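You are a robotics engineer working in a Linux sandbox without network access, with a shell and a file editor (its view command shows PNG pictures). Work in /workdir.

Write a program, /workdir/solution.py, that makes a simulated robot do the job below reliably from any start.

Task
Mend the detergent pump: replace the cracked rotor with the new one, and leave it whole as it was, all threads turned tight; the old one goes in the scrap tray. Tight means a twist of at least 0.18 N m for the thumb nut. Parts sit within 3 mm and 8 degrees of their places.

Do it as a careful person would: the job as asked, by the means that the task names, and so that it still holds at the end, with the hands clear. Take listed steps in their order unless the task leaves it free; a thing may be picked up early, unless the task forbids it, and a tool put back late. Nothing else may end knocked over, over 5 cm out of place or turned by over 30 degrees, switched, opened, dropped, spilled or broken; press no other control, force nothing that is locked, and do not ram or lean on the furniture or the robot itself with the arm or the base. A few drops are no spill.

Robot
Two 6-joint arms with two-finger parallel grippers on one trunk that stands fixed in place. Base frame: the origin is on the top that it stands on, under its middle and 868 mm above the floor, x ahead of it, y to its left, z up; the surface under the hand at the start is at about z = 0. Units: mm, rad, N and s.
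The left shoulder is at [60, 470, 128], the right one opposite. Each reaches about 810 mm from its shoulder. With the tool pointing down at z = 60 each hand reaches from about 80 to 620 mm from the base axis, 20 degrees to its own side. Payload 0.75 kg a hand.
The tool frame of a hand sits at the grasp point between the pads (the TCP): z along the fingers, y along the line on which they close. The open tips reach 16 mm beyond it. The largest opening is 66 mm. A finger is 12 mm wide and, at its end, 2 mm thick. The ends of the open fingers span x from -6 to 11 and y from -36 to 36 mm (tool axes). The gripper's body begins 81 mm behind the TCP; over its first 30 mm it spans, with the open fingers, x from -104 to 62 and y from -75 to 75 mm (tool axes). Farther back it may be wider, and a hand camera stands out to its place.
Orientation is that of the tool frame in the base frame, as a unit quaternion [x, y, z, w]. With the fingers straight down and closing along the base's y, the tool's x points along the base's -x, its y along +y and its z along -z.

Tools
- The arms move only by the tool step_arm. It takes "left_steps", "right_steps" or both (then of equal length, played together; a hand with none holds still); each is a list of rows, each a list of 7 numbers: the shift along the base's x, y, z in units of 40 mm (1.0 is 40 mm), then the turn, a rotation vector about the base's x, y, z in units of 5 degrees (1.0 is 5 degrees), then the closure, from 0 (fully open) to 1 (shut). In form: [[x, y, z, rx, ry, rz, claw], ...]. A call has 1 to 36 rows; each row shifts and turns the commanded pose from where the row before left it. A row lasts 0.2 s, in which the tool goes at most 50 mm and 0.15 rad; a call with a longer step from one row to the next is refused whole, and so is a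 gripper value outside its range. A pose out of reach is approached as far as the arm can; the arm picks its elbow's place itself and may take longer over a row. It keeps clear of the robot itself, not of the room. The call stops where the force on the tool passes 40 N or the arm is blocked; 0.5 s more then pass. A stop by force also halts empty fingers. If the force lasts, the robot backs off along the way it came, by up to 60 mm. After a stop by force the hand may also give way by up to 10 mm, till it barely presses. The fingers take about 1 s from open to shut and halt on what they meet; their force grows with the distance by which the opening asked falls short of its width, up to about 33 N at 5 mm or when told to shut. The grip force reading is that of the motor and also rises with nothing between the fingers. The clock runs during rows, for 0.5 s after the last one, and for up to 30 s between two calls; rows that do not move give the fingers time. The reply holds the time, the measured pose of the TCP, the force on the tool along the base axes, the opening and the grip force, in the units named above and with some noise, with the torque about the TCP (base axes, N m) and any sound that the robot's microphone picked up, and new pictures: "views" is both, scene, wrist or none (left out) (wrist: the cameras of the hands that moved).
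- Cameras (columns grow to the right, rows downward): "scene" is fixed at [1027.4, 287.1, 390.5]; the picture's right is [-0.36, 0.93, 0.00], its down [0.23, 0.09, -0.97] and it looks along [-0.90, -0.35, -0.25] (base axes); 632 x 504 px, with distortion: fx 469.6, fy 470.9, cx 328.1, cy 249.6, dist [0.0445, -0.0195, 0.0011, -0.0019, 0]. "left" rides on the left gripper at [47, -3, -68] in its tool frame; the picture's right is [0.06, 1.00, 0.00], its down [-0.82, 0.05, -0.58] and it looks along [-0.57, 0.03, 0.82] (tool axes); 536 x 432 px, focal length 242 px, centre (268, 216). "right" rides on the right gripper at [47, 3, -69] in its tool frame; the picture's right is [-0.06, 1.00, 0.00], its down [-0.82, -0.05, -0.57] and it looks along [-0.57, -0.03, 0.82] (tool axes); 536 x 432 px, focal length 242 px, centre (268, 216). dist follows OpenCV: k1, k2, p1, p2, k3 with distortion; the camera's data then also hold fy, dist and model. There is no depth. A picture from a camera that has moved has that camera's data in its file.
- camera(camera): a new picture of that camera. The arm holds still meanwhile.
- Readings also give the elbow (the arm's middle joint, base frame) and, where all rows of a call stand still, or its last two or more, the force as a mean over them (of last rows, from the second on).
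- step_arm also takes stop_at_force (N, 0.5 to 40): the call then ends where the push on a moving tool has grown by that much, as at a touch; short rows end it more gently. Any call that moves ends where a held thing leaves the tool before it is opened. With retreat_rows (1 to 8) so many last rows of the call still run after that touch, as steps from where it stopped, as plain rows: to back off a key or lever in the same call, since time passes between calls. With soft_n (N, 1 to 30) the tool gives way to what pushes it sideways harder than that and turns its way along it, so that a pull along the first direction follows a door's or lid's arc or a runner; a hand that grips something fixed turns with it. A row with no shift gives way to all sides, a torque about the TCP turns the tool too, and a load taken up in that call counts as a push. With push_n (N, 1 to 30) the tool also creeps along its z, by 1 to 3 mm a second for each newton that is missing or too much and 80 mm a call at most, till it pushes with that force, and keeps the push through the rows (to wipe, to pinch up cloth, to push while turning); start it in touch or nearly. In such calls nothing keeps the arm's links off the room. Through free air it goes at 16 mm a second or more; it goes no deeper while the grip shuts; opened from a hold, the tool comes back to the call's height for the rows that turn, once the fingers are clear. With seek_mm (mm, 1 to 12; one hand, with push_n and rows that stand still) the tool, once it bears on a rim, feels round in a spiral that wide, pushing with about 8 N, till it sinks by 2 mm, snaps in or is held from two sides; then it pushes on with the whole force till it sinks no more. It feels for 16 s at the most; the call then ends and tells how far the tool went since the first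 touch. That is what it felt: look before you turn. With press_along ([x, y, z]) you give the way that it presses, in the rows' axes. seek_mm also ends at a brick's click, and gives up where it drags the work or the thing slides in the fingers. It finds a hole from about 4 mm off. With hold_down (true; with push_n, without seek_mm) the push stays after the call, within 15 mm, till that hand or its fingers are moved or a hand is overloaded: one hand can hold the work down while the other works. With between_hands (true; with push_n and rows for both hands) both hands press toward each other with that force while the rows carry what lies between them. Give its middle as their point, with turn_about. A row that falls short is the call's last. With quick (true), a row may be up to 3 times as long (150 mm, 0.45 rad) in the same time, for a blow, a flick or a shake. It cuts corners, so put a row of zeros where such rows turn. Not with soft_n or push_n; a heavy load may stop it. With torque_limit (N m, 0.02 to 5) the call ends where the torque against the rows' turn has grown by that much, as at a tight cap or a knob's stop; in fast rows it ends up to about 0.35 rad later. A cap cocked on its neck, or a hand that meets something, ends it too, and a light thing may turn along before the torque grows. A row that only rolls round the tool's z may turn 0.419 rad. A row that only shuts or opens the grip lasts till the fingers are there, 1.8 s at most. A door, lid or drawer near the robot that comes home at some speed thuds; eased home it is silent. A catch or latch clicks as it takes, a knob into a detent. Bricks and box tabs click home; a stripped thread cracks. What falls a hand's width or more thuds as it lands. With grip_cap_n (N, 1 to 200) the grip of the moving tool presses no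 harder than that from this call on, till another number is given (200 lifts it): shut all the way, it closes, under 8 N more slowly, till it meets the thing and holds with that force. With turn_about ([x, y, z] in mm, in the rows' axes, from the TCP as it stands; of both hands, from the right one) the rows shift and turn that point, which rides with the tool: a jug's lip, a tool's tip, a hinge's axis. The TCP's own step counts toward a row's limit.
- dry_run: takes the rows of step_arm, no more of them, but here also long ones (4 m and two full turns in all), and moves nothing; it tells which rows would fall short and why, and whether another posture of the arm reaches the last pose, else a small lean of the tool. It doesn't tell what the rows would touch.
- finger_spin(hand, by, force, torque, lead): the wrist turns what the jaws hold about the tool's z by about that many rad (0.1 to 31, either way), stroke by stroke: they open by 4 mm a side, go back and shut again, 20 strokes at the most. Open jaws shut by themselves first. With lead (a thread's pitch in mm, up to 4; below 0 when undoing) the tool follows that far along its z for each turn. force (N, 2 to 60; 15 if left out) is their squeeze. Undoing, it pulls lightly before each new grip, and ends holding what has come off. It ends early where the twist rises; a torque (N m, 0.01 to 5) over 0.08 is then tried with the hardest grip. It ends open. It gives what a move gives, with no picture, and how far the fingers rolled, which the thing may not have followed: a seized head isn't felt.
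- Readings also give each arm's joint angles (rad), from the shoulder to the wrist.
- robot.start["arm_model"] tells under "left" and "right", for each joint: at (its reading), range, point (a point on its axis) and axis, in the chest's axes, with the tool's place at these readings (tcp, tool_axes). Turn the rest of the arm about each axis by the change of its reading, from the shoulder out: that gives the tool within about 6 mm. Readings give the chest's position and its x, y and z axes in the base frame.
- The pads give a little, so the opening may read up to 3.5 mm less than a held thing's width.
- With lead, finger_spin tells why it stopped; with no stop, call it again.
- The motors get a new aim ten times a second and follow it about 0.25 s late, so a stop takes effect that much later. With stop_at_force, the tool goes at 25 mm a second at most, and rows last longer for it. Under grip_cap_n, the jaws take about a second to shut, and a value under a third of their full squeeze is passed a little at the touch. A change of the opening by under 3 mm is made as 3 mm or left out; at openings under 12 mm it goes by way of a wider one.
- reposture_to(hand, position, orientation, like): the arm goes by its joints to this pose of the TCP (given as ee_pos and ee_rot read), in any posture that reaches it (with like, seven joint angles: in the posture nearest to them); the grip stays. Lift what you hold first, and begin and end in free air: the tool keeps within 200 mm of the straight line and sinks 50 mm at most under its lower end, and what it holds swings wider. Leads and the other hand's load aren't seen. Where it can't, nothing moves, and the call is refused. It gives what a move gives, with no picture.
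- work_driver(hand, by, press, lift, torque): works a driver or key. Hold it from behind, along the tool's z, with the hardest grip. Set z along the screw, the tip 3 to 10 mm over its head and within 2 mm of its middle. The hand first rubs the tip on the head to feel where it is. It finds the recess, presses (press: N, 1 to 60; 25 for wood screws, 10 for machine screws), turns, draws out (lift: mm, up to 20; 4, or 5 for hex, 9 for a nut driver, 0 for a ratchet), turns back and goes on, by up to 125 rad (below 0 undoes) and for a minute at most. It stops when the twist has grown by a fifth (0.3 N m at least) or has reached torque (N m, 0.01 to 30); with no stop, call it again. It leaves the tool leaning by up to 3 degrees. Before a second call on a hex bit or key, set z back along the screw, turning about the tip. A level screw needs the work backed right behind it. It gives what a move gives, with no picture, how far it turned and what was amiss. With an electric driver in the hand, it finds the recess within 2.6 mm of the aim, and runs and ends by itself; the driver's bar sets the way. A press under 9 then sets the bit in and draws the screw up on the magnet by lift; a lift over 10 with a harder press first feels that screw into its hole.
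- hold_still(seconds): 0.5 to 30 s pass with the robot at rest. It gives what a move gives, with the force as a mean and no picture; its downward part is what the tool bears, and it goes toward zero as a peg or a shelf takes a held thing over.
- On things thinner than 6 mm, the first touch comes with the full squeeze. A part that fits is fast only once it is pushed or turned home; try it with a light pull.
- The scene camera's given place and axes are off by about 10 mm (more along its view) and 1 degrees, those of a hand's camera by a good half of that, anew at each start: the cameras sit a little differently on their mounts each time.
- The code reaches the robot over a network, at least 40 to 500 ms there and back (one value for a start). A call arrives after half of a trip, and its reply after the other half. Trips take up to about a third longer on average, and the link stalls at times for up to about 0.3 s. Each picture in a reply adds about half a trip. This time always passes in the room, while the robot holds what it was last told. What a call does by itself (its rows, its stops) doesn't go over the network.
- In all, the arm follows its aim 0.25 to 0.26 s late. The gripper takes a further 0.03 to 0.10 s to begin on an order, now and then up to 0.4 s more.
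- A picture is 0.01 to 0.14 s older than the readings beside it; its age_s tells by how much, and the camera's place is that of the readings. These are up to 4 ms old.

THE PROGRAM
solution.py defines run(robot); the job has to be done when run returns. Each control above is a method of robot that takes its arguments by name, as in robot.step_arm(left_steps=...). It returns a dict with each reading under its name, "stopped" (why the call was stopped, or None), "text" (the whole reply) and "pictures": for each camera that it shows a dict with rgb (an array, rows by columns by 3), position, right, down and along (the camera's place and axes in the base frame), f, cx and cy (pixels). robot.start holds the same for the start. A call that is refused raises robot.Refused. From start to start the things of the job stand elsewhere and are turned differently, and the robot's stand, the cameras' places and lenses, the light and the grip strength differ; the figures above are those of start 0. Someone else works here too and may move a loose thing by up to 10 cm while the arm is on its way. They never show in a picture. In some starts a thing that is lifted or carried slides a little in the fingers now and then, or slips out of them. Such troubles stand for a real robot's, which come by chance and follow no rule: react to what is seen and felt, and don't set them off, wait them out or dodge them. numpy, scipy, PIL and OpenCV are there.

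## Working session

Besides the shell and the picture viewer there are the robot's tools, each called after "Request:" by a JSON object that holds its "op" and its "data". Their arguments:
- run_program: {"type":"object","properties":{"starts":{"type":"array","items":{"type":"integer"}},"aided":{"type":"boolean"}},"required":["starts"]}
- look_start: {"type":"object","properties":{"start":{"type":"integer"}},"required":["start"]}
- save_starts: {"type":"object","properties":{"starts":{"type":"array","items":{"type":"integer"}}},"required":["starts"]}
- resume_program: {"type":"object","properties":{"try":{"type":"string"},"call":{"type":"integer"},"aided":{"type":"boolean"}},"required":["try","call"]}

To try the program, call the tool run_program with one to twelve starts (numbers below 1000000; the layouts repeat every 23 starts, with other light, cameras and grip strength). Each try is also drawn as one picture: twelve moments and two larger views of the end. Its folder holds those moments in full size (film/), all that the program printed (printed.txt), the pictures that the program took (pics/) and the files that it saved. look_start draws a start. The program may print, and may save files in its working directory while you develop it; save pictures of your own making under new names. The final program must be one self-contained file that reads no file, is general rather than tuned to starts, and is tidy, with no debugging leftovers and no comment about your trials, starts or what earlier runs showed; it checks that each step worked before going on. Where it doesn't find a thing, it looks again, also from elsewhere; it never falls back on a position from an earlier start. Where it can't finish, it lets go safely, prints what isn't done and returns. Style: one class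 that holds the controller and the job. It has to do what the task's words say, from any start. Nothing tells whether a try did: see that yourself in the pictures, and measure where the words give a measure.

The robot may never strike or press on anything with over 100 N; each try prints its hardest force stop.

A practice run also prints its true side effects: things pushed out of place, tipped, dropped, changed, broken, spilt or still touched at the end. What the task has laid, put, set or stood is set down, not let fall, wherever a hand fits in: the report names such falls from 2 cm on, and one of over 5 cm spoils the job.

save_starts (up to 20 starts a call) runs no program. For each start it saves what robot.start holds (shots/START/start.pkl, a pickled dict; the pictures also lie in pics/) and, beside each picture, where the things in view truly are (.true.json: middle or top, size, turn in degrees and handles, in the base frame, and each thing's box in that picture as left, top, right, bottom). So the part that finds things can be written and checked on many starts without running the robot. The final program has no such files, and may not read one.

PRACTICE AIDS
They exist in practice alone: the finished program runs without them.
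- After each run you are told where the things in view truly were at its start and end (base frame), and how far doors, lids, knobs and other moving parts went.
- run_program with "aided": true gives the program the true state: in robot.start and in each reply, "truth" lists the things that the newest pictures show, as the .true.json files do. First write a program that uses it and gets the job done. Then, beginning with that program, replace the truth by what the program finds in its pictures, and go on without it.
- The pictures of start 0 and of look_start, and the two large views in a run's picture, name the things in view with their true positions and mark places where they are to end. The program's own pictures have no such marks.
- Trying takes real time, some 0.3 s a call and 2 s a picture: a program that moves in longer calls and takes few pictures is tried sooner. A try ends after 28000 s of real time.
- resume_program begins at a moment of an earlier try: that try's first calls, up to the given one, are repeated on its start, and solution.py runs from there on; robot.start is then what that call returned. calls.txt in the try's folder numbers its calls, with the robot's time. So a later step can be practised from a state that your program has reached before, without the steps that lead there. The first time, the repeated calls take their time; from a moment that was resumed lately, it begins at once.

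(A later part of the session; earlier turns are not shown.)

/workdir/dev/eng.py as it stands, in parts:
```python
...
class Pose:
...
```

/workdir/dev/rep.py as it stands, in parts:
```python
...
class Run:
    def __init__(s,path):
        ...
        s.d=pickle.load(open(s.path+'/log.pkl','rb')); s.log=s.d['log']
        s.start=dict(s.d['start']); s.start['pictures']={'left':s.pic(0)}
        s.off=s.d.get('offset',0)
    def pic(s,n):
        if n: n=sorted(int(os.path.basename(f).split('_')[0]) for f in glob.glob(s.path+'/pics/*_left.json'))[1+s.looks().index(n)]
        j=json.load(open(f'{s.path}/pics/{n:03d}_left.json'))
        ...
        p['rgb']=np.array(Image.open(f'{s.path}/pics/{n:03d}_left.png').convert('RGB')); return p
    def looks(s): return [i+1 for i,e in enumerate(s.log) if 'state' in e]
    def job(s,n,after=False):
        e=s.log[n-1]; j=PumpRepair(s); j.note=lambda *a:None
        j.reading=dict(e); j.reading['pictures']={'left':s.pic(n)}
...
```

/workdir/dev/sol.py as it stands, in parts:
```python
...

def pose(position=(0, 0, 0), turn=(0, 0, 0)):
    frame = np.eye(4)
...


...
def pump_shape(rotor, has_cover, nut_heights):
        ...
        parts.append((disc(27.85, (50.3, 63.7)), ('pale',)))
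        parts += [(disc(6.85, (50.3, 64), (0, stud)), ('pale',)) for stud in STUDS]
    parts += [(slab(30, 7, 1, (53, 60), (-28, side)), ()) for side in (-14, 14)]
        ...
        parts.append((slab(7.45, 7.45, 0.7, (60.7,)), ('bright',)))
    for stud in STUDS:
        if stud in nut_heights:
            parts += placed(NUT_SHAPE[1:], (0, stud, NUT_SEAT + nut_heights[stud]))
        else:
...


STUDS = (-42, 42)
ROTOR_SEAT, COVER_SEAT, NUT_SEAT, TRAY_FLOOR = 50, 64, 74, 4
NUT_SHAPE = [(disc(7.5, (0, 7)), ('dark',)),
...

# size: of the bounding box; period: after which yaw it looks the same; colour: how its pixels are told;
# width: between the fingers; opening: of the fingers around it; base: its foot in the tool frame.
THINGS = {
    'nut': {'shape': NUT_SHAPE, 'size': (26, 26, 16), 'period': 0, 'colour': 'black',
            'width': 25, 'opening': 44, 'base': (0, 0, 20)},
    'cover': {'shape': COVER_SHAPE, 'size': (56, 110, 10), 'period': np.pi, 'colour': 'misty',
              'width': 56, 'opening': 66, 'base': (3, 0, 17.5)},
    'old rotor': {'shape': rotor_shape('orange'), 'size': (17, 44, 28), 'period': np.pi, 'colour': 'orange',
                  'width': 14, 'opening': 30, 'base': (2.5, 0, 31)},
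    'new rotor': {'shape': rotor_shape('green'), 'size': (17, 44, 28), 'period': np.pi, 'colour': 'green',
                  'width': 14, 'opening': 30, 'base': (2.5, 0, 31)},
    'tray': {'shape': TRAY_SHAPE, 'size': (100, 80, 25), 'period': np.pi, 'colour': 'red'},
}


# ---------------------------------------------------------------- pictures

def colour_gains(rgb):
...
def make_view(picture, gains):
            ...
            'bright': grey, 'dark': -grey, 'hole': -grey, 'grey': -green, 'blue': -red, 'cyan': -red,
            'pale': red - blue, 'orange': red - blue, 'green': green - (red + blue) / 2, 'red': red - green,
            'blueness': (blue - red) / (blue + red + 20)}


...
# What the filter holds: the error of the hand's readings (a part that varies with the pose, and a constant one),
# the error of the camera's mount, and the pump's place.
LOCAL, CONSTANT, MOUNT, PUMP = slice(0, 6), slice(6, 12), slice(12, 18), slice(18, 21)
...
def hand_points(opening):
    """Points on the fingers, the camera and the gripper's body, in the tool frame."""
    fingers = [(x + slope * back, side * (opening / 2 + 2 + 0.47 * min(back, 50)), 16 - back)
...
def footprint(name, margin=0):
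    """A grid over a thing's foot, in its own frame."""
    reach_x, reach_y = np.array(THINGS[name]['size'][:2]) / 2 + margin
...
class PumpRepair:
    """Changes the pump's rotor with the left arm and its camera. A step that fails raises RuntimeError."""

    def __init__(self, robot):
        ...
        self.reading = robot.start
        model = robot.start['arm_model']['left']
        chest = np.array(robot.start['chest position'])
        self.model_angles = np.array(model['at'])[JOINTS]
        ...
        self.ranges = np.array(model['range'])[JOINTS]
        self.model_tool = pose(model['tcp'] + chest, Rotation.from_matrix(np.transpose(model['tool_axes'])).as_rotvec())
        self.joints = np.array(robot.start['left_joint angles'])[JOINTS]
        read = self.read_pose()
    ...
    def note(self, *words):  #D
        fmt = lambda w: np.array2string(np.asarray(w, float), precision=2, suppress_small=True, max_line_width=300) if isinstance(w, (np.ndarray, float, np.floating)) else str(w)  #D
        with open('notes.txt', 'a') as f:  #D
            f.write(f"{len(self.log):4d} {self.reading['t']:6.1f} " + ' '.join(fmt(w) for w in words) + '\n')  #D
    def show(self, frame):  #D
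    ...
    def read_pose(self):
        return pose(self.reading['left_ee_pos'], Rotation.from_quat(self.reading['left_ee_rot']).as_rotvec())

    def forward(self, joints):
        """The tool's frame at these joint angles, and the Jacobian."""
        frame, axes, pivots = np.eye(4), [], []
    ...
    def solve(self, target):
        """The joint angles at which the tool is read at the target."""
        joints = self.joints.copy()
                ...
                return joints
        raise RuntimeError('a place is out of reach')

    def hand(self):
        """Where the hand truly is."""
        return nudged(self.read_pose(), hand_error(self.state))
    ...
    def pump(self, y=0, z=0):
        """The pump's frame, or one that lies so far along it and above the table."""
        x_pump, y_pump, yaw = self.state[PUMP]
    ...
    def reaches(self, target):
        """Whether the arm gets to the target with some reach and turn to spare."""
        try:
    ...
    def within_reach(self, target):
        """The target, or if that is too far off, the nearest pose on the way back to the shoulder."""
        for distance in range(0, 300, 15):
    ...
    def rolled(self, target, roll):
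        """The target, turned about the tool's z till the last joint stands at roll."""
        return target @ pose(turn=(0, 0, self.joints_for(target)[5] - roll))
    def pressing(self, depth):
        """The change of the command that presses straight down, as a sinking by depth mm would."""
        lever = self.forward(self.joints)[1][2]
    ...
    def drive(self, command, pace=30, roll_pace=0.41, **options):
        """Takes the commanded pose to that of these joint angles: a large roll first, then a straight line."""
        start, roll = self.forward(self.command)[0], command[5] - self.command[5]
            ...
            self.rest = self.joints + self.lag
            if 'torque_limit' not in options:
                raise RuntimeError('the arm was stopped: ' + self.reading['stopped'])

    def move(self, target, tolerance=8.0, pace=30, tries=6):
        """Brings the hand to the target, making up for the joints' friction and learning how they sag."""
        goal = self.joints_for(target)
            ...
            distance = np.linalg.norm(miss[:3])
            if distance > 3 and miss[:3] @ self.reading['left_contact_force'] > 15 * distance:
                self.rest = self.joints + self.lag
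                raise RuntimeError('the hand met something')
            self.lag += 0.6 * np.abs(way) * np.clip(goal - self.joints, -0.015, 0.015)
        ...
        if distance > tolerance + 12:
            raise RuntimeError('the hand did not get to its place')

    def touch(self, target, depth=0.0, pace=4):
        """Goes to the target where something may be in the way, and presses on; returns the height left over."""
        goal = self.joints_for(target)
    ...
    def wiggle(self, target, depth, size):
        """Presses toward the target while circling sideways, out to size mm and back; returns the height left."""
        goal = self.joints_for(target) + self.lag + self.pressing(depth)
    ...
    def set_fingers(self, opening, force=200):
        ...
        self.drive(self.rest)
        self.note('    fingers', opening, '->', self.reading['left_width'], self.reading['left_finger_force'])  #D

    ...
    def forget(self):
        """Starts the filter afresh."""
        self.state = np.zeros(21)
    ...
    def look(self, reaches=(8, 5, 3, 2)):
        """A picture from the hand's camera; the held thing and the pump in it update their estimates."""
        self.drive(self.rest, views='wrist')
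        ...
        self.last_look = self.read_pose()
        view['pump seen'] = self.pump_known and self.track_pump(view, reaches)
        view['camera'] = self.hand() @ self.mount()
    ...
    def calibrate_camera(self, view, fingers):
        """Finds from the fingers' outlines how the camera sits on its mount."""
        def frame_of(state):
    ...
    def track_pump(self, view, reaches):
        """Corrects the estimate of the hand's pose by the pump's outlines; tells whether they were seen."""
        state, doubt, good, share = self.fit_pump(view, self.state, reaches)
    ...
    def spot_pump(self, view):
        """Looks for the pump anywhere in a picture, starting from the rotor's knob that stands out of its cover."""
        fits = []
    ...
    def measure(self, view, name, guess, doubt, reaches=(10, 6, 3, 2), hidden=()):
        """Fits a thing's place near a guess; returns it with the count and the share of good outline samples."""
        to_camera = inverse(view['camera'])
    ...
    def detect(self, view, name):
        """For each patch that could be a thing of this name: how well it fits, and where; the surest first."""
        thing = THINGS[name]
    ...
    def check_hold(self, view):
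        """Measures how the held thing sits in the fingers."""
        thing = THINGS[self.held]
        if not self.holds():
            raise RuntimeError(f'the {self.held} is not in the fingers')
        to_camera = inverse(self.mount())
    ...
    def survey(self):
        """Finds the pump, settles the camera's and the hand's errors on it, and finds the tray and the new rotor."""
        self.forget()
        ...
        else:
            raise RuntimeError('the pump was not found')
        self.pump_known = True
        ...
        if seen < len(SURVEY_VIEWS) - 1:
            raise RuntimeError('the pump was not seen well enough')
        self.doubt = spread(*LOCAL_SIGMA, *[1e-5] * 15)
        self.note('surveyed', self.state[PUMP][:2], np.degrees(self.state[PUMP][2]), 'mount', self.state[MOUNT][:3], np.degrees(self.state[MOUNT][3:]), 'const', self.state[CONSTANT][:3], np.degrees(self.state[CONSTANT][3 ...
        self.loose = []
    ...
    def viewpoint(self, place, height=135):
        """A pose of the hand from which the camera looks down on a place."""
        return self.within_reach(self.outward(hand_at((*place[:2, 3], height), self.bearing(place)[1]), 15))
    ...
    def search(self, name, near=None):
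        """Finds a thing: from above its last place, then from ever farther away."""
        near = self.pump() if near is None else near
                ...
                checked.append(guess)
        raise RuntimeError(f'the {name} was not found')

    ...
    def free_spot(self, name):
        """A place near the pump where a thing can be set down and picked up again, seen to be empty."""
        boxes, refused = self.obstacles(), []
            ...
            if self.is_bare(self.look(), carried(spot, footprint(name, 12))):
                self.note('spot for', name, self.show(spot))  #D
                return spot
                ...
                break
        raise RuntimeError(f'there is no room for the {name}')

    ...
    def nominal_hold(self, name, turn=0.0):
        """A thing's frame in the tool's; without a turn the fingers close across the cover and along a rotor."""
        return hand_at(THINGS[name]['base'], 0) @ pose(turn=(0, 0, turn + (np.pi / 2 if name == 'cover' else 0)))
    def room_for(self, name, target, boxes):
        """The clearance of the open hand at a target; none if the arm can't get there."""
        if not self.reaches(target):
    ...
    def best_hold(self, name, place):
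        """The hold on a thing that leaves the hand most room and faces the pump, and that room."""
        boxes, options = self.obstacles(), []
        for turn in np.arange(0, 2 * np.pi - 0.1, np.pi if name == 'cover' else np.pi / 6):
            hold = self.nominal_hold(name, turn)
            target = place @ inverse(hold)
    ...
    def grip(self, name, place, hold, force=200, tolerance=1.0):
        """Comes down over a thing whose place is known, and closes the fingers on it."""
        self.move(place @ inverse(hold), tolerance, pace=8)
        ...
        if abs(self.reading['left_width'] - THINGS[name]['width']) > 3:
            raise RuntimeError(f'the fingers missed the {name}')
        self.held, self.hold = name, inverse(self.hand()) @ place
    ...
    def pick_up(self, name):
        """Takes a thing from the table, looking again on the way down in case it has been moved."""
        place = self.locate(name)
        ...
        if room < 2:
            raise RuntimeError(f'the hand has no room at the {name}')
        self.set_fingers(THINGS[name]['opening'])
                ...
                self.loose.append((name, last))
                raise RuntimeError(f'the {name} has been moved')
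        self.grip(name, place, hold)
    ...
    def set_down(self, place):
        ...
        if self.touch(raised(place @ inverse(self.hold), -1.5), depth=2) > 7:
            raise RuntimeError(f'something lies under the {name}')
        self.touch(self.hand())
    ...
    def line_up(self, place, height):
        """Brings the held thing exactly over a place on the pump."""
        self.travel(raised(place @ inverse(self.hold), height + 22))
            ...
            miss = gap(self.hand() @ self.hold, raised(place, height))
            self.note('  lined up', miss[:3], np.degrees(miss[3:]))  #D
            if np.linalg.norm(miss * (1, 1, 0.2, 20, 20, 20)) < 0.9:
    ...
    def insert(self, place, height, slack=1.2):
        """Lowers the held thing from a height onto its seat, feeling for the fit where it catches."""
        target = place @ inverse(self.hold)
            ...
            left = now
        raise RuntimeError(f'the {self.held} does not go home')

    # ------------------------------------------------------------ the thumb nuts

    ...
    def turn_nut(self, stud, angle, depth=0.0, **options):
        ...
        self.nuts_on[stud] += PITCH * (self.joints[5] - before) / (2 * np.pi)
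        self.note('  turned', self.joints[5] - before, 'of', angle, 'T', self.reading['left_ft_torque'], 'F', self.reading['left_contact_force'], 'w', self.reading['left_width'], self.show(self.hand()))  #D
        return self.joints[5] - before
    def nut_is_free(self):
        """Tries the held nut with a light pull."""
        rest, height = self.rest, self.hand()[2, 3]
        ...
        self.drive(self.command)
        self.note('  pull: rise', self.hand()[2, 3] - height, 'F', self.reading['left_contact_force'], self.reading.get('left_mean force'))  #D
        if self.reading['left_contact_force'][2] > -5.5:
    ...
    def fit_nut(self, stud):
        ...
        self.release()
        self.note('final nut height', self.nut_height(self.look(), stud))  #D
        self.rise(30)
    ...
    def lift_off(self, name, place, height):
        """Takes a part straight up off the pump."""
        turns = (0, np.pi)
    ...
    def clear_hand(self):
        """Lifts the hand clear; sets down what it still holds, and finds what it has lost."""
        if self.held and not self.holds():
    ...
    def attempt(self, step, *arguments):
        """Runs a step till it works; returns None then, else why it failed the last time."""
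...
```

View /workdir/pics/m.png

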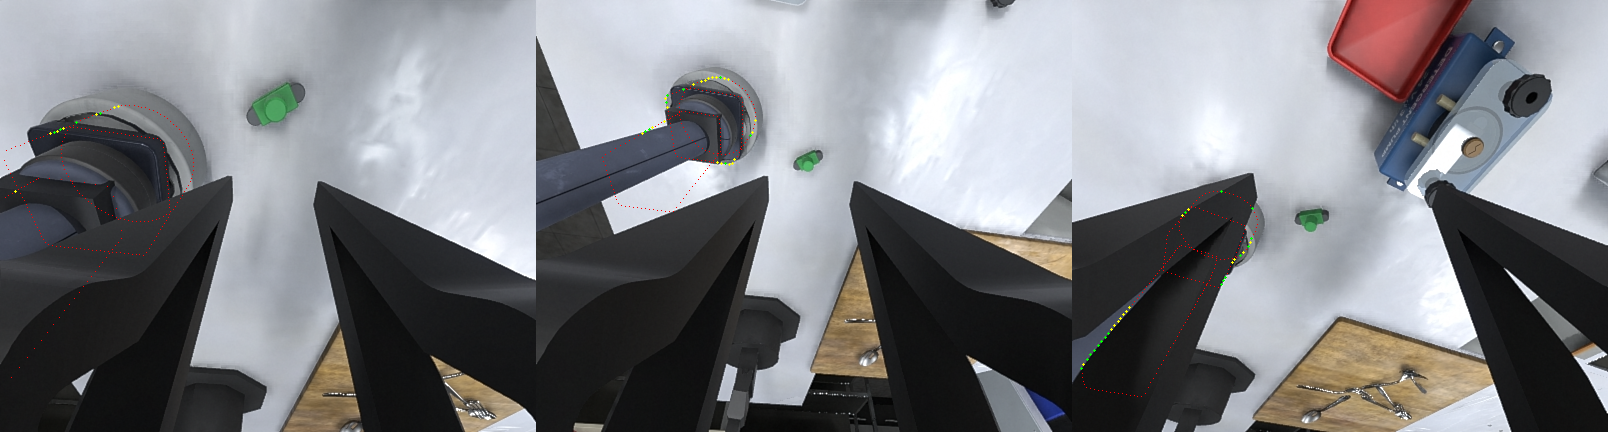

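```bash
cd /workdir/dev && cp job.py job_v1.py && cp vis.py vis_v1.py && python3 - <<'EOF'
s=open('vis.py').read()
def rep(a,b):
    global s
    assert s.count(a)>=1,a
    s=s.replace(a,b)
i=s.index("# size: of the bounding box"); k=s.index("# ---------------------------------------------------------------- pictures")
s=s[:i]+'''# size: of the bounding box; period: after which yaw it looks the same; colour: how its pixels are told;
# width: between the fingers; opening: of the fingers around it; base: its foot in the tool frame.
NUT = {'shape': NUT_SHAPE, 'size': (26, 26, 16), 'period': 0, 'colour': 'black',
       'width': 25, 'opening': 44, 'base': (0, 0, 20)}
ROTOR = {'size': (17, 44, 28), 'period': np.pi, 'width': 14, 'opening': 30, 'base': (2.5, 0, 31)}
THINGS = {
    'first nut': NUT,
    'second nut': NUT,
    'cover': {'shape': COVER_SHAPE, 'size': (56, 110, 10), 'period': np.pi, 'colour': 'misty',
              'width': 56, 'opening': 66, 'base': (3, 0, 17.5)},
    'old rotor': {**ROTOR, 'shape': rotor_shape('orange'), 'colour': 'orange'},
    'new rotor': {**ROTOR, 'shape': rotor_shape('green'), 'colour': 'green'},
    'tray': {'shape': TRAY_SHAPE, 'size': (100, 80, 25), 'period': np.pi, 'colour': 'red'},
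}


'''+s[k:]
rep("STUDS = (-42, 42)\n","STUDS = {'first nut': -42, 'second nut': 42}\n")
rep("('pale',)) for stud in STUDS]","('pale',)) for stud in STUDS.values()]")
rep('''    for stud in STUDS:
        if stud in nut_heights:
            parts += placed(NUT_SHAPE[1:], (0, stud, NUT_SEAT + nut_heights[stud]))''','''    for nut, stud in STUDS.items():
        if nut in nut_heights:
            parts += placed(NUT_SHAPE[1:], (0, stud, NUT_SEAT + nut_heights[nut]))''')
rep("'orange': red - blue","'orange': green - blue")
open('vis.py','w').write(s)
EOF
cat > job.py <<'EOF'


# ---------------------------------------------------------------- the arm and the job

JOINTS = [0, 1, 3, 4, 5, 6]                                     # the places of the six joints in a reading
DEAD_BAND = np.array([6.5, 8.5, 7.5, 3.5, 3.5, 6]) / 1000       # rad by which friction holds each joint back
STIFFNESS = np.array([5, 5, 5, 1, 1, 1])                        # of the joints, relative
ROLL_RANGE = 2.85                                               # rad to either side for the last joint
FULL_OPENING = 66
CRUISE = 105                                                    # mm: nothing on or near the pump is as high
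PITCH = 1.0                                                     # mm, of the studs' thread
TRIES = 4
LOOKOUTS = ((250, -45), (440, -60), (330, -85), (420, -25), (250, -5), (160, -65), (460, -85))   # mm, degrees
SURVEY_VIEWS = ((0, 0, 35, 190), (0, -10, 90, 200), (0, -10, -90, 200), (2, 10, 0, 160), (-2, 10, 0, 160))

# What the filter holds: the error of the hand's readings (a part that varies with the pose, and a constant one),
# the error of the camera's mount, and the pump's place.
LOCAL, CONSTANT, MOUNT, PUMP = slice(0, 6), slice(6, 12), slice(12, 18), slice(18, 21)
LOCAL_SIGMA = np.array([0.9, 0.9, 0.9, 0.003, 0.003, 0.003])


def spread(*sigmas):
    return np.diag(np.square(np.array(sigmas, float)))


def hand_error(state):
    return state[LOCAL] + state[CONSTANT]


def apart(frame, other):
    """The distance between two frames, seen from above."""
    return np.linalg.norm(frame[:2, 3] - other[:2, 3])


def hand_points(opening):
    """Points on the fingers, the camera and the gripper's body, in the tool frame."""
    fingers = [(x + slope * back, side * (opening / 2 + 2 + 0.47 * min(back, 50)), 16 - back)
               for back in range(0, 90, 12) for side in (-1, 1) for x, slope in ((9, 0.19), (-2, -0.365))]
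    camera = [(x, y, -58) for x in (35, 60) for y in (-15, 15)]
    body = [(x, y, -81) for x in np.linspace(-104, 62, 7) for y in np.linspace(-75, 75, 7)]
    return np.array(fingers + camera + body, float)


def footprint(name, margin=0):
    """A grid over a thing's foot, in its own frame."""
    reach_x, reach_y = np.array(THINGS[name]['size'][:2]) / 2 + margin
    return np.array([(x, y, 0) for x in np.linspace(-reach_x, reach_x, 9) for y in np.linspace(-reach_y, reach_y, 13)])


def clearance(points, boxes):
    """The least distance from the points to boxes, each a frame at its foot and a size."""
    least = np.inf
    for frame, size in boxes:
        local = carried(inverse(frame), points) - (0, 0, size[2] / 2)
        beyond = np.abs(local) - np.array(size) / 2
        least = min(least, (np.linalg.norm(np.maximum(beyond, 0), axis=1) + np.minimum(beyond.max(1), 0)).min())
    return least


def nominal_hold(name, turn=0.0, lean=0.0):
    """A thing's frame in the tool's; without a turn the fingers close across the cover and along a rotor."""
    pads = pose((2.5, 0, 11))
    leaning = pose((0, 0, 3 * abs(lean))) @ pads @ pose(turn=(0, lean, 0)) @ inverse(pads)
    return leaning @ hand_at(THINGS[name]['base'], 0) @ pose(turn=(0, 0, turn + (np.pi / 2 if name == 'cover' else 0)))


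class PumpRepair:
    """Changes the pump's rotor with the left arm and its camera. A step that fails raises RuntimeError."""

    def __init__(self, robot):
        self.robot = robot
        self.reading = robot.start
        model = robot.start['arm_model']['left']
        chest = np.array(robot.start['chest position'])
        self.model_angles = np.array(model['at'])[JOINTS]
        self.pivots = np.array(model['point'])[JOINTS] + chest
        self.axes = np.array(model['axis'])[JOINTS]
        self.axes /= np.linalg.norm(self.axes, axis=1, keepdims=True)
        self.ranges = np.array(model['range'])[JOINTS]
        self.model_tool = pose(model['tcp'] + chest, Rotation.from_matrix(np.transpose(model['tool_axes'])).as_rotvec())
        self.shoulder = pose((*self.pivots[0, :2], 0))
        self.joints = np.array(robot.start['left_joint angles'])[JOINTS]
        read = self.read_pose()
        self.joints = self.solve(read)
        self.command = self.solve(hand_at(read[:3, 3], heading(read)))
        self.lag = self.command - self.joints       # the command less the place where a joint rests, mid-band
        self.rest = self.command.copy()             # the command that holds the present goal
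        self.claw = 0.0

        picture = robot.start['pictures']['left']
        axes = np.c_[picture['right'], picture['down'], picture['along']]
        self.given_mount = inverse(read) @ pose(picture['position'], Rotation.from_matrix(axes).as_rotvec())
        self.gains = None
        self.last_look = read
        self.forget()

        self.rotor, self.has_cover = 'old rotor', True
        self.nuts_on = {nut: 0.0 for nut in STUDS}  # how far each nut on the pump stands above its seat
        self.loose = {}                             # where each thing that lies about was last seen
        self.held = self.hold = None                # the thing in the hand, and its frame in the tool's
        self.log, self.snaps = [], {}  #D

    def note(self, *words):  #D
        fmt = lambda w: np.array2string(np.asarray(w, float), precision=2, suppress_small=True, max_line_width=300) if isinstance(w, (np.ndarray, float, np.floating)) else str(w).replace('np.float64', '')  #D
        with open('notes.txt', 'a') as f:  #D
            f.write(f"{len(self.log):4d} {self.reading['t']:6.1f} " + ' '.join(fmt(w) for w in words) + '\n')  #D
    def show(self, frame):  #D
        local = inverse(self.pump()) @ frame  #D
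        up = local[:3, 2] * np.sign(local[2, 2] + 1e-9)  #D
        return np.r_[local[:3, 3], np.degrees([-up[1], up[0], heading(local)])]  #D
    def snap(self):  #D
        import copy  #D
        self.snaps.setdefault(len(self.log), copy.deepcopy({k: v for k, v in self.__dict__.items() if k not in ('robot', 'reading', 'log', 'snaps')}))  #D

    # ------------------------------------------------------------ kinematics

    def read_pose(self):
        return pose(self.reading['left_ee_pos'], Rotation.from_quat(self.reading['left_ee_rot']).as_rotvec())

    def forward(self, joints):
        """The tool's frame at these joint angles, and the Jacobian."""
        frame, axes, pivots = np.eye(4), [], []
        for axis, pivot, angle in zip(self.axes, self.pivots, joints - self.model_angles):
            axes.append(frame[:3, :3] @ axis)
            pivots.append(carried(frame, pivot))
            frame = frame @ pose(pivot, axis * angle) @ pose(-pivot)
        frame = frame @ self.model_tool
        return frame, np.c_[np.cross(axes, frame[:3, 3] - np.array(pivots)), axes].T

    def solve(self, target):
        """The joint angles at which the tool is read at the target."""
        joints = self.joints.copy()
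        for _ in range(30):
            frame, jacobian = self.forward(joints)
            twist = (inverse(frame) @ target)[:2, 0]
            if abs(np.arctan2(twist[1], twist[0])) > 0.5:
                joints[5] += np.arctan2(twist[1], twist[0]) * np.sign(jacobian[3:, 5] @ frame[:3, 2])
                continue
            step = np.linalg.lstsq(jacobian, gap(target, frame), rcond=None)[0]
            joints += step / max(1, np.abs(step).max() / 0.3)
            if np.abs(step).max() < 1e-4:
                joints[5] = wrapped(joints[5])
                return joints
        raise RuntimeError('a place is out of reach')

    def hand(self):
        """Where the hand truly is."""
        return nudged(self.read_pose(), hand_error(self.state))

    def mount(self):
        return nudged(self.given_mount, self.state[MOUNT])

    def pump(self, y=0, z=0):
        """The pump's frame, or one that lies so far along it and above the table."""
        x_pump, y_pump, yaw = self.state[PUMP]
        return pose((x_pump, y_pump, 0), (0, 0, yaw)) @ pose((0, y, z))

    def joints_for(self, target):
        return self.solve(nudged(target, -hand_error(self.state)))

    def bearing(self, frame):
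        """The direction in which a frame lies from the shoulder."""
        away = frame[:2, 3] - self.shoulder[:2, 3]
        return np.arctan2(away[1], away[0])

    def outward(self, frame, distance):
        direction = self.bearing(frame)
        return pose((distance * np.cos(direction), distance * np.sin(direction), 0)) @ frame

    def reaches(self, target, roll_range=np.inf):
        """Whether the arm gets to the target with some reach and turn to spare."""
        try:
            joints = self.joints_for(self.outward(target, 15))
        except RuntimeError:
            return False
        inside = (joints > self.ranges[:, 0] + 0.1) & (joints < self.ranges[:, 1] - 0.1)
        return bool(inside[:5].all() and abs(joints[5]) < roll_range)

    def within_reach(self, target):
        """The target, or if that is too far off, the nearest pose on the way back to the shoulder."""
        for distance in range(0, int(apart(target, self.shoulder)) - 400, 15):
            if self.reaches(self.outward(target, -distance)):
                return self.outward(target, -distance)
        return self.outward(target, min(0, 400 - apart(target, self.shoulder)))

    def rolled(self, target, roll):
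        """The target, turned about the tool's z till the last joint stands at roll."""
        return target @ pose(turn=(0, 0, self.joints_for(target)[5] - roll))

    def pressing(self, depth):
        """The change of the command that presses straight down, as a sinking by depth mm would."""
        lever = self.forward(self.joints)[1][2]
        return -depth * lever / STIFFNESS / (lever @ (lever / STIFFNESS))

    # ------------------------------------------------------------ motion

    def play(self, rows, **options):
        """Runs rows of shifts (mm) and turns (rad); a stop other than one asked for by torque is a failure."""
        rows = [[float(value) for value in (*row[:3] / 40, *np.degrees(row[3:]) / 5, self.claw)] for row in rows]
        for first in range(0, len(rows), 36):
            self.snap()  #D
            self.reading = self.robot.step_arm(left_steps=rows[first:first + 36], **options)
            entry = {k: v for k, v in self.reading.items() if k not in ('pictures', 'text', 'truth')}  #D
            entry.update(extra=[l for l in self.reading['text'].split('\n') if not l.startswith(('t:', 'left', 'right_', 'chest', 'stops so far'))], rows=len(rows), options=options, truth=self.reading.get('truth'))  #D
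            self.log.append(entry)  #D
            if entry['extra'] or entry['stopped']: self.note('   !!', entry['extra'])  #D
            self.joints = self.solve(self.read_pose())
            if self.reading['stopped']:
                self.command = self.rest = self.joints + self.lag
                if 'torque_limit' not in options:
                    raise RuntimeError('the arm was stopped: ' + self.reading['stopped'])
                return False
        return True

    def drive(self, command, pace=30, **options):
        """Takes the commanded pose to that of these joint angles: a large roll first, then a straight line."""
        start, roll = self.forward(self.command)[0], command[5] - self.command[5]
        spins = int(np.ceil(abs(roll) / 0.41)) if abs(roll) > 0.3 else 0
        rows = [np.r_[0, 0, 0, -start[:3, 2] * roll / spins] for _ in range(spins)]
        way = gap(self.forward(command)[0], start @ pose(turn=(0, 0, -roll if spins else 0)))
        count = int(np.ceil(max(np.linalg.norm(way[:3]) / pace, np.linalg.norm(way[3:]) / 0.14, 1)))
        self.play(rows + [way / count] * count, **options)
        self.command = command

    def follow(self, frames, **options):
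        """Takes the commanded pose through these frames, one to a row; tells whether it got to their end."""
        frames = [self.forward(self.command)[0]] + frames
        if not self.play([gap(after, before) for before, after in zip(frames, frames[1:])], **options):
            return False
        self.command = self.rest = self.solve(frames[-1])
        return True

    def move(self, target, tolerance=8.0, pace=30, tries=6):
        """Brings the hand to the target, making up for the joints' friction and learning how they sag."""
        goal = self.joints_for(target)
        for _ in range(tries):
            need = goal - self.joints
            way = np.sign(need) * (np.abs(need) > 0.0008)
            self.rest = goal + self.lag
            self.drive(self.rest + way * DEAD_BAND, pace)
            miss = gap(self.hand(), target)
            distance = np.linalg.norm(miss[:3])
            self.note('      move', self.show(target), 'miss', miss[:3], np.degrees(miss[3:]), 'lag', self.lag * 1000, 'F', self.reading['left_contact_force'])  #D
            if distance > 3 and miss[:3] @ self.reading['left_contact_force'] > 15 * distance:
                self.rest = self.joints + self.lag
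                raise RuntimeError('the hand met something')
            self.lag += 0.6 * np.abs(way) * np.clip(goal - self.joints, -0.015, 0.015)
            if np.linalg.norm(miss * (1, 1, 0.5, 30, 30, 15)) < tolerance:
                break
        self.rest = goal + self.lag
        if distance > tolerance + 12:
            raise RuntimeError('the hand did not get to its place')

    def touch(self, target, depth=0.0, pace=4):
        """Goes to the target where something may be in the way, and presses on; returns the height left over."""
        goal = self.joints_for(target)
        need = goal - self.joints
        self.rest = goal + self.lag + self.pressing(depth)
        self.drive(self.rest + np.clip(need / 0.004, -1, 1) * DEAD_BAND, pace)
        miss = gap(self.hand(), target)
        self.note('    touch', self.show(target), depth, 'miss', miss[:3], np.degrees(miss[3:]), 'F', self.reading['left_contact_force'])  #D
        return miss[2]

    def wiggle(self, target, depth, size):
        """Presses toward the target while circling sideways, out to size mm and back; returns the height left."""
        goal = self.joints_for(target) + self.lag + self.pressing(depth)
        sideways = np.linalg.inv(self.forward(goal)[1])[:, :2]
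        path = []
        for step, radius in enumerate(np.interp(np.arange(19), (0, 5, 11, 18), (0.3, 1, 1, 0))):
            change = sideways @ (np.cos(1.2 * step), np.sin(1.2 * step))
            path.append(goal + radius * (change * size + np.clip(change / 0.002, -1, 1) * DEAD_BAND))
        self.follow([self.forward(joints)[0] for joints in path])
        miss = gap(self.hand(), target)
        self.note('    wiggle', depth, size, 'miss', miss[:3], np.degrees(miss[3:]), 'F', self.reading['left_contact_force'])  #D
        return miss[2]

    def set_fingers(self, opening, force=200):
        claw = 1 - opening / FULL_OPENING
        if claw != self.claw or not opening:
            self.claw = claw
            self.drive(self.rest, grip_cap_n=force)
            self.drive(self.rest)
            self.note('    fingers', opening, '->', self.reading['left_width'], self.reading['left_finger_force'])  #D

    def rise(self, height):
        if height > 3:
            self.move(self.within_reach(raised(self.hand(), height)), tolerance=10, pace=20)

    def travel(self, target, tolerance=8.0):
        """Goes to the target over the top of the pump, unless it is close by; large rolls are made off the trunk."""
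        level = CRUISE + (16 if self.held is None else max(16, self.hold[2, 3]))
        way = gap(target, self.hand())
        pace = 35 if self.held is None else 22
        if np.linalg.norm(way[:2]) > 12 or np.linalg.norm(way[3:]) > 0.25:
            self.rise(level - self.hand()[2, 3])
            shortfall = 175 - apart(self.hand(), pose())
            if shortfall > 0 and abs(self.joints_for(target)[5] - self.joints[5]) > 0.3:
                away = self.hand()[:2, 3] / apart(self.hand(), pose())
                self.move(self.within_reach(pose((*away * shortfall, 0)) @ self.hand()), 15, pace)
            if target[2, 3] < level:
                self.move(self.within_reach(raised(target, level - target[2, 3])), pace=pace)
        self.move(target, tolerance, pace)

    # ------------------------------------------------------------ seeing

    def forget(self):
        """Starts the filter afresh."""
        self.state = np.zeros(21)
        self.doubt = spread(*LOCAL_SIGMA, 0.1, 0.1, 3, *[0.06] * 3, 7, 7, 9, *[0.012] * 3, 50, 50, 1)
        self.camera_known = self.pump_known = False

    def look(self, reaches=(8, 5, 3, 2)):
        """A picture from the hand's camera; the held thing and the pump in it update their estimates."""
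        self.drive(self.rest, views='wrist')
        picture = self.reading['pictures']['left']
        if self.gains is None:
            self.gains = colour_gains(picture['rgb'])
        view = make_view(picture, self.gains)
        fingers = finger_shape(self.reading['left_width'])
        if not self.camera_known:
            self.calibrate_camera(view, fingers)
        view['hidden'] = silhouettes(view, fingers, inverse(self.mount()))
        self.log[-1].update(held=self.held, hold=self.hold, state=self.state.copy(), doubt=self.doubt.copy(), flags=(self.rotor, self.has_cover, dict(self.nuts_on)), loose=dict(self.loose))  #D
        if self.held:
            self.check_hold(view)
        way = gap(self.read_pose(), self.last_look)
        kept = 0.95 * np.exp(-np.linalg.norm(way * (1, 1, 1, 20, 20, 20)) / 120)
        self.state[LOCAL] *= kept
        self.doubt[LOCAL] *= kept
        self.doubt[:, LOCAL] *= kept
        self.doubt[LOCAL, LOCAL] += (1 - kept ** 2) * spread(*LOCAL_SIGMA)
        self.last_look = self.read_pose()
        view['pump seen'] = self.pump_known and self.track_pump(view, reaches)
        view['camera'] = self.hand() @ self.mount()
        self.log[-1].update(state_after=self.state.copy(), hold_after=self.hold)  #D
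        return view

    def calibrate_camera(self, view, fingers):
        """Finds from the fingers' outlines how the camera sits on its mount."""
        def frame_of(state):
            return inverse(nudged(self.given_mount, state[MOUNT]))

        fits = []
        for shift in ((0, 0), (6, 6), (6, -6), (-6, 6), (-6, -6)):
            start = self.state.copy()
            start[MOUNT][:2] = shift
            fits.append(fit_shape(view, fingers, frame_of, self.state, self.doubt, (30, 20, 12, 6, 3, 2), start=start))
        state, doubt, _, share = max(fits, key=lambda fit: fit[2])
        self.note('camera', state[MOUNT][:3], np.degrees(state[MOUNT][3:]), share)  #D
        if share > 0.8:
            self.state, self.doubt, self.camera_known = state, doubt, True

    def fit_pump(self, view, state, reaches):
        read = self.read_pose()

        def frame_of(state):
            camera = nudged(read, hand_error(state)) @ nudged(self.given_mount, state[MOUNT])
            return inverse(camera) @ pose((*state[PUMP][:2], 0), (0, 0, state[PUMP][2]))

        shape = pump_shape(self.rotor, self.has_cover, self.nuts_on)
        return fit_shape(view, shape, frame_of, state, self.doubt, reaches, view['hidden'])

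    def track_pump(self, view, reaches):
        """Corrects the estimate of the hand's pose by the pump's outlines; tells whether they were seen."""
        state, doubt, good, share = self.fit_pump(view, self.state, reaches)
        self.note('    pump', good, share, 'err', hand_error(state)[:3], np.degrees(hand_error(state)[3:6]), 'hand', self.show(nudged(self.read_pose(), hand_error(state))))  #D
        if good < 35 or share < 0.5:
            return False
        self.state, self.doubt = state, doubt
        return True

    def spot_pump(self, view):
        """Looks for the pump anywhere in a picture, starting from the rotor's knob that stands out of its cover."""
        fits = []
        for pixels in blobs(view, colour_mask(view, 'orange')):
            knob, breadth, length = patch_of(view, pixels, 77)
            if breadth > 7 and length < 28 and apart(knob, self.shoulder) < 620:
                for yaw in np.arange(-6, 6) * np.pi / 12:
                    state = self.state.copy()
                    state[PUMP] = *knob[:2, 3], yaw
                    fits.append(self.fit_pump(view, state, (14, 10, 8, 6, 4, 3, 2)))
        self.note('spot', [(f[2], round(float(f[3]), 2)) for f in fits])  #D
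        fits = [fit for fit in fits if fit[2] > 80 and fit[3] > 0.6]
        if fits:
            self.state, self.doubt, _, _ = max(fits, key=lambda fit: fit[2])
        return bool(fits)

    def measure(self, view, name, guess, doubt, reaches=(10, 6, 3, 2), hidden=()):
        """Fits a thing's place near a guess; returns it with the count and the share of good outline samples."""
        to_camera = inverse(view['camera'])
        change, _, good, share = fit_shape(view, THINGS[name]['shape'], lambda change: to_camera @ nudged(guess, change),
                                           np.zeros(6), doubt, reaches, view['hidden'] + list(hidden))
        self.note('    measure', name, self.show(nudged(guess, change)), good, share)  #D
        return nudged(guess, change), good, share

    def remeasure(self, view, name):
        """Tells whether a loose thing is still about where it was, and notes its place."""
        free_yaw = 0.2 if THINGS[name]['period'] else 1e-3
        place, good, share = self.measure(view, name, self.loose[name], spread(8, 8, 1, 0.002, 0.002, free_yaw),
                                          (14, 9, 5, 3, 2), self.outlines(view))
        if good < 20 or share < 0.6:
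            return False
        self.loose[name] = place
        return True

    def outlines(self, view, names=()):
        """The polygons behind which the pump and these loose things hide the table."""
        to_camera = inverse(view['camera'])
        polygons = silhouettes(view, pump_shape(self.rotor, self.has_cover, self.nuts_on), to_camera @ self.pump())
        for name in names:
            polygons += silhouettes(view, THINGS[name]['shape'], to_camera @ self.loose[name])
        return polygons

    def detect(self, view, name):
        """For each patch that could be a thing of this name: how well it fits, and where; the surest first."""
        thing = THINGS[name]
        short, long = sorted(thing['size'][:2])
        found = []
        for pixels in blobs(view, colour_mask(view, thing['colour'])):
            patch, breadth, length = patch_of(view, pixels, thing['size'][2] / 2)
            distance = apart(patch, self.shoulder)
            if not (0.4 * short < breadth < short + 35 and 0.4 * long < length < long + 35 and 110 < distance < 740):
                continue
            turns = np.arange(0, np.pi - 0.1, np.pi / 4) if thing['period'] else (0,)
            doubt = spread(15, 15, 1, 0.002, 0.002, 0.5 if thing['period'] else 1e-3)
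            place, good, share = max((self.measure(view, name, patch @ pose(turn=(0, 0, turn)), doubt,
                                                   (16, 10, 6, 3, 2), self.outlines(view)) for turn in turns),
                                     key=lambda fit: fit[1])
            found.append((share, place) if good >= 15 and share > 0.65 else (0, patch))
        return sorted(found, key=lambda item: -item[0])

    def holds(self):
        return abs(self.reading['left_width'] - THINGS[self.held]['width']) < 4

    def check_hold(self, view):
        """Measures how the held thing sits in the fingers."""
        thing = THINGS[self.held]
        if not self.holds():
            raise RuntimeError(f'the {self.held} is not in the fingers')
        to_camera = inverse(self.mount())
        free_yaw = 0.05 if 'rotor' in self.held else 0.005
        fits = [fit_shape(view, thing['shape'], lambda change: to_camera @ nudged(self.hold, change), np.zeros(6),
                          spread(shift, 0.3, shift, 0.006, tilt, free_yaw), reaches, view['hidden'])
                for shift, tilt, reaches in ((0.6, 0.01, (4, 3, 2)), (4, 0.12, (20, 12, 7, 4, 3, 2)))]
        change, _, _, share = fits[0] if fits[0][2] > 0.8 * fits[1][2] else fits[1]
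        self.note('    hold', self.held, self.hold[:3, 3], [(f[2], round(f[3], 2), f[0][:3].round(1).tolist(), np.degrees(f[0][3:]).round(1).tolist()) for f in fits])  #D
        if share > 0.55:
            self.hold = nudged(self.hold, change)
        view['hidden'] = view['hidden'] + silhouettes(view, thing['shape'], to_camera @ self.hold)

    def is_bare(self, view, points):
        """Whether the picture shows nothing but the table and known things at these points."""
        pixels = project(view, carried(inverse(view['camera']), points))
        outline = pixels[hull(pixels)].astype(np.int32)
        region = cv2.fillConvexPoly(np.zeros(view['size'][::-1], np.uint8), outline, 1)
        for polygon in view['hidden'] + self.outlines(view, self.loose):
            corners = np.clip(np.round(polygon), -5000, 5000).astype(np.int32)
            cv2.fillConvexPoly(region, corners, 0)
            cv2.polylines(region, [corners], True, 0, 17)
        self.note('    bare', 100 * colour_mask(view, 'table')[region > 0].mean(), region.sum() / cv2.contourArea(outline))  #D
        return region.sum() > 0.5 * cv2.contourArea(outline) and colour_mask(view, 'table')[region > 0].mean() > 0.99

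    # ------------------------------------------------------------ knowing where things are

    def find_pump(self, targets):
        for target in targets:
            self.forget()
            self.travel(target, tolerance=20)
            view = self.look()
            if self.camera_known and self.spot_pump(view):
                self.pump_known = True
                return
        raise RuntimeError('the pump was not found')

    def survey(self):
        """Finds the pump, settles the camera's and the hand's errors on it, and finds the tray and the new rotor."""
        self.find_pump(self.lookouts())
        self.find_pump([self.viewpoint(self.pump(), height) for height in (185, 220)])
        seen = 0
        for turn, *position in SURVEY_VIEWS:
            above = pose(self.pump()[:3, 3], (0, 0, self.bearing(self.pump()) + turn))
            self.travel(self.within_reach(above @ hand_at(position, 0)))
            seen += self.look((16, 10, 6, 3, 2))['pump seen']
        if seen < len(SURVEY_VIEWS) - 1:
            raise RuntimeError('the pump was not seen well enough')
        self.doubt = spread(*LOCAL_SIGMA, *[1e-5] * 15)
        self.note('surveyed', self.state[PUMP][:2], np.degrees(self.state[PUMP][2]), 'mount', self.state[MOUNT][:3], np.degrees(self.state[MOUNT][3:]), 'const', self.state[CONSTANT][:3], np.degrees(self.state[CONSTANT][3:]))  #D
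        self.search('tray')
        self.search('new rotor')

    def obstacles(self, but=None):
        """Boxes around the pump, the arm's foot, the trunk, and the things that lie about."""
        top = NUT_SEAT + 17 if self.nuts_on else 83
        boxes = [(self.pump(), (90, 120, 50)), (self.pump(), (24, 164, 8)), (self.pump(), (56, 110, top)),
                 (self.shoulder, (190, 190, 20)), (self.shoulder, (110, 110, 200)),
                 (pose(), (96, 96, 50)), (pose(), (70, 70, 100)), (pose(), (50, 64, 600))]
        return boxes + [(place, THINGS[name]['size']) for name, place in self.loose.items() if name != but]

    def viewpoint(self, place, height=135):
        """A pose of the hand from which the camera looks down on a place."""
        target = self.outward(hand_at((*place[:2, 3], height), self.bearing(place)), 15 - 0.25 * (height - 135))
        shortfall = max(0, 125 - apart(target, pose()))
        return self.within_reach(pose((*target[:2, 3] / apart(target, pose()) * shortfall, 0)) @ target)

    def lookouts(self):
        return [self.shoulder @ pose(turn=(0, 0, np.radians(angle))) @ hand_at((radius, 0, 270), 0)
                for radius, angle in LOOKOUTS]

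    def search(self, name):
        """Finds a thing: from above its last place, then from ever farther away."""
        last = self.loose.get(name, self.pump())
        checked = [place for other, place in self.loose.items() if other != name and THINGS[other] is THINGS[name]]
        if not self.held:
            self.set_fingers(FULL_OPENING)
        for target in [self.viewpoint(last, 260)] + self.lookouts():
            self.travel(target, tolerance=20)
            for _, guess in self.detect(self.look(), name):
                if any(apart(guess, other) < 20 for other in checked):
                    continue
                self.travel(self.viewpoint(guess, 150))
                for share, place in self.detect(self.look(), name):
                    if share and not any(apart(place, other) < 20 for other in checked):
                        if abs(wrapped(heading(place) - heading(last))) > np.pi / 2:
                            place = place @ pose(turn=(0, 0, np.pi))
                        self.note('found', name, self.show(place))  #D
                        self.loose[name] = place
                        return
                checked.append(guess)
        raise RuntimeError(f'the {name} was not found')

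    def locate(self, name):
        """Looks afresh for a loose thing; returns its place."""
        self.travel(self.viewpoint(self.loose[name], 150))
        if not self.remeasure(self.look(), name):
            self.search(name)
        return self.loose[name]

    def free_spot(self, name):
        """A place near the pump where a thing can be set down and picked up again, seen to be empty."""
        boxes, refused = self.obstacles(), []
        spots = [self.pump() @ pose((x, y, 0), (0, 0, yaw)) for x in range(-180, 151, 15) for y in range(-240, 211, 15)
                 for yaw in ((0, np.pi / 2) if name == 'cover' else (0,))]
        for spot in sorted(spots, key=lambda spot: apart(spot, self.pump())):
            if not 190 < apart(spot, self.shoulder) < 480 or apart(spot, pose()) < 160:
                continue
            if clearance(carried(spot, footprint(name)), boxes + refused) < 32 or self.best_hold(name, spot)[1] < 14:
                continue
            self.travel(self.viewpoint(spot, 220), tolerance=20)
            if self.is_bare(self.look(), carried(spot, footprint(name, 34))):
                self.note('spot for', name, self.show(spot))  #D
                return spot
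            refused.append((spot, (1, 1, 1)))
            if len(refused) > 10:
                break
        raise RuntimeError(f'there is no room for the {name}')

    # ------------------------------------------------------------ handling

    def room_for(self, name, target, boxes):
        """The clearance of the open hand at a target; none if the arm can't get there."""
        if not self.reaches(target, ROLL_RANGE):
            return -np.inf
        return clearance(carried(target, hand_points(THINGS[name]['opening'])), boxes)

    def best_hold(self, name, place):
        """The hold on a thing that leaves the hand most room and faces the pump, and that room.

        The hand leans only where it can't get at the thing otherwise.
        """
        boxes, options = self.obstacles(but=name), []
        for lean in (0, 0.3, 0.55):
            for turn in np.arange(0, 2 * np.pi - 0.1, np.pi if name == 'cover' else np.pi / 6):
                hold = nominal_hold(name, turn, lean)
                target = place @ inverse(hold)
                room = min(self.room_for(name, target, boxes), 4 * raised(target, 0)[2, 3] + 100)
                toward = (self.pump()[:3, 3] - place[:3, 3]) @ -target[:3, 0]
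                askew = abs(np.sin(turn)) if 'rotor' in name else 0
                options.append((min(room, 15) - 6 * askew - 10 * lean + np.tanh(toward / 100), room, hold))
            _, room, hold = max(options, key=lambda option: option[0])
            if room > 5:
                break
        return hold, room

    def grip(self, name, place, hold, force=200, tolerance=1.2):
        """Comes down over a thing whose place is known, and closes the fingers on it."""
        self.move(place @ inverse(hold), tolerance, pace=8)
        self.set_fingers(0, force)
        if abs(self.reading['left_width'] - THINGS[name]['width']) > 3:
            raise RuntimeError(f'the fingers missed the {name}')
        self.held, self.hold = name, inverse(self.hand()) @ place
        self.hold[1, 3] = 0

    def release(self):
        name, self.held = self.held, None
        self.set_fingers(THINGS[name]['opening'])

    def pick_up(self, name):
        """Takes a thing from the table, looking again on the way down in case it has been moved."""
        hold, room = self.best_hold(name, self.locate(name))
        self.note('pick', name, self.show(self.loose[name]), 'room', room)  #D
        if room < 2:
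            raise RuntimeError(f'the hand has no room at the {name}')
        self.set_fingers(THINGS[name]['opening'])
        for height in (45, THINGS[name]['size'][2] - THINGS[name]['base'][2] + 24):
            self.travel(self.within_reach(raised(self.loose[name] @ inverse(hold), height)), tolerance=2.5)
            if not self.remeasure(self.look(), name):
                raise RuntimeError(f'the {name} has been moved')
        self.grip(name, self.loose[name], hold)
        del self.loose[name]
        self.rise(20)
        self.look()

    def take(self, name):
        """Picks a thing up so that it hangs straight under the hand, if need be by way of a better place."""
        self.pick_up(name)
        if self.hold[2, 2] > -np.cos(0.2):
            self.set_down(self.free_spot(name))
            self.pick_up(name)

    def suited(self, place, turns):
        """The place for the held thing, turned by the one of turns that suits the hand best."""
        def merit(place):
            target = place @ inverse(self.hold)
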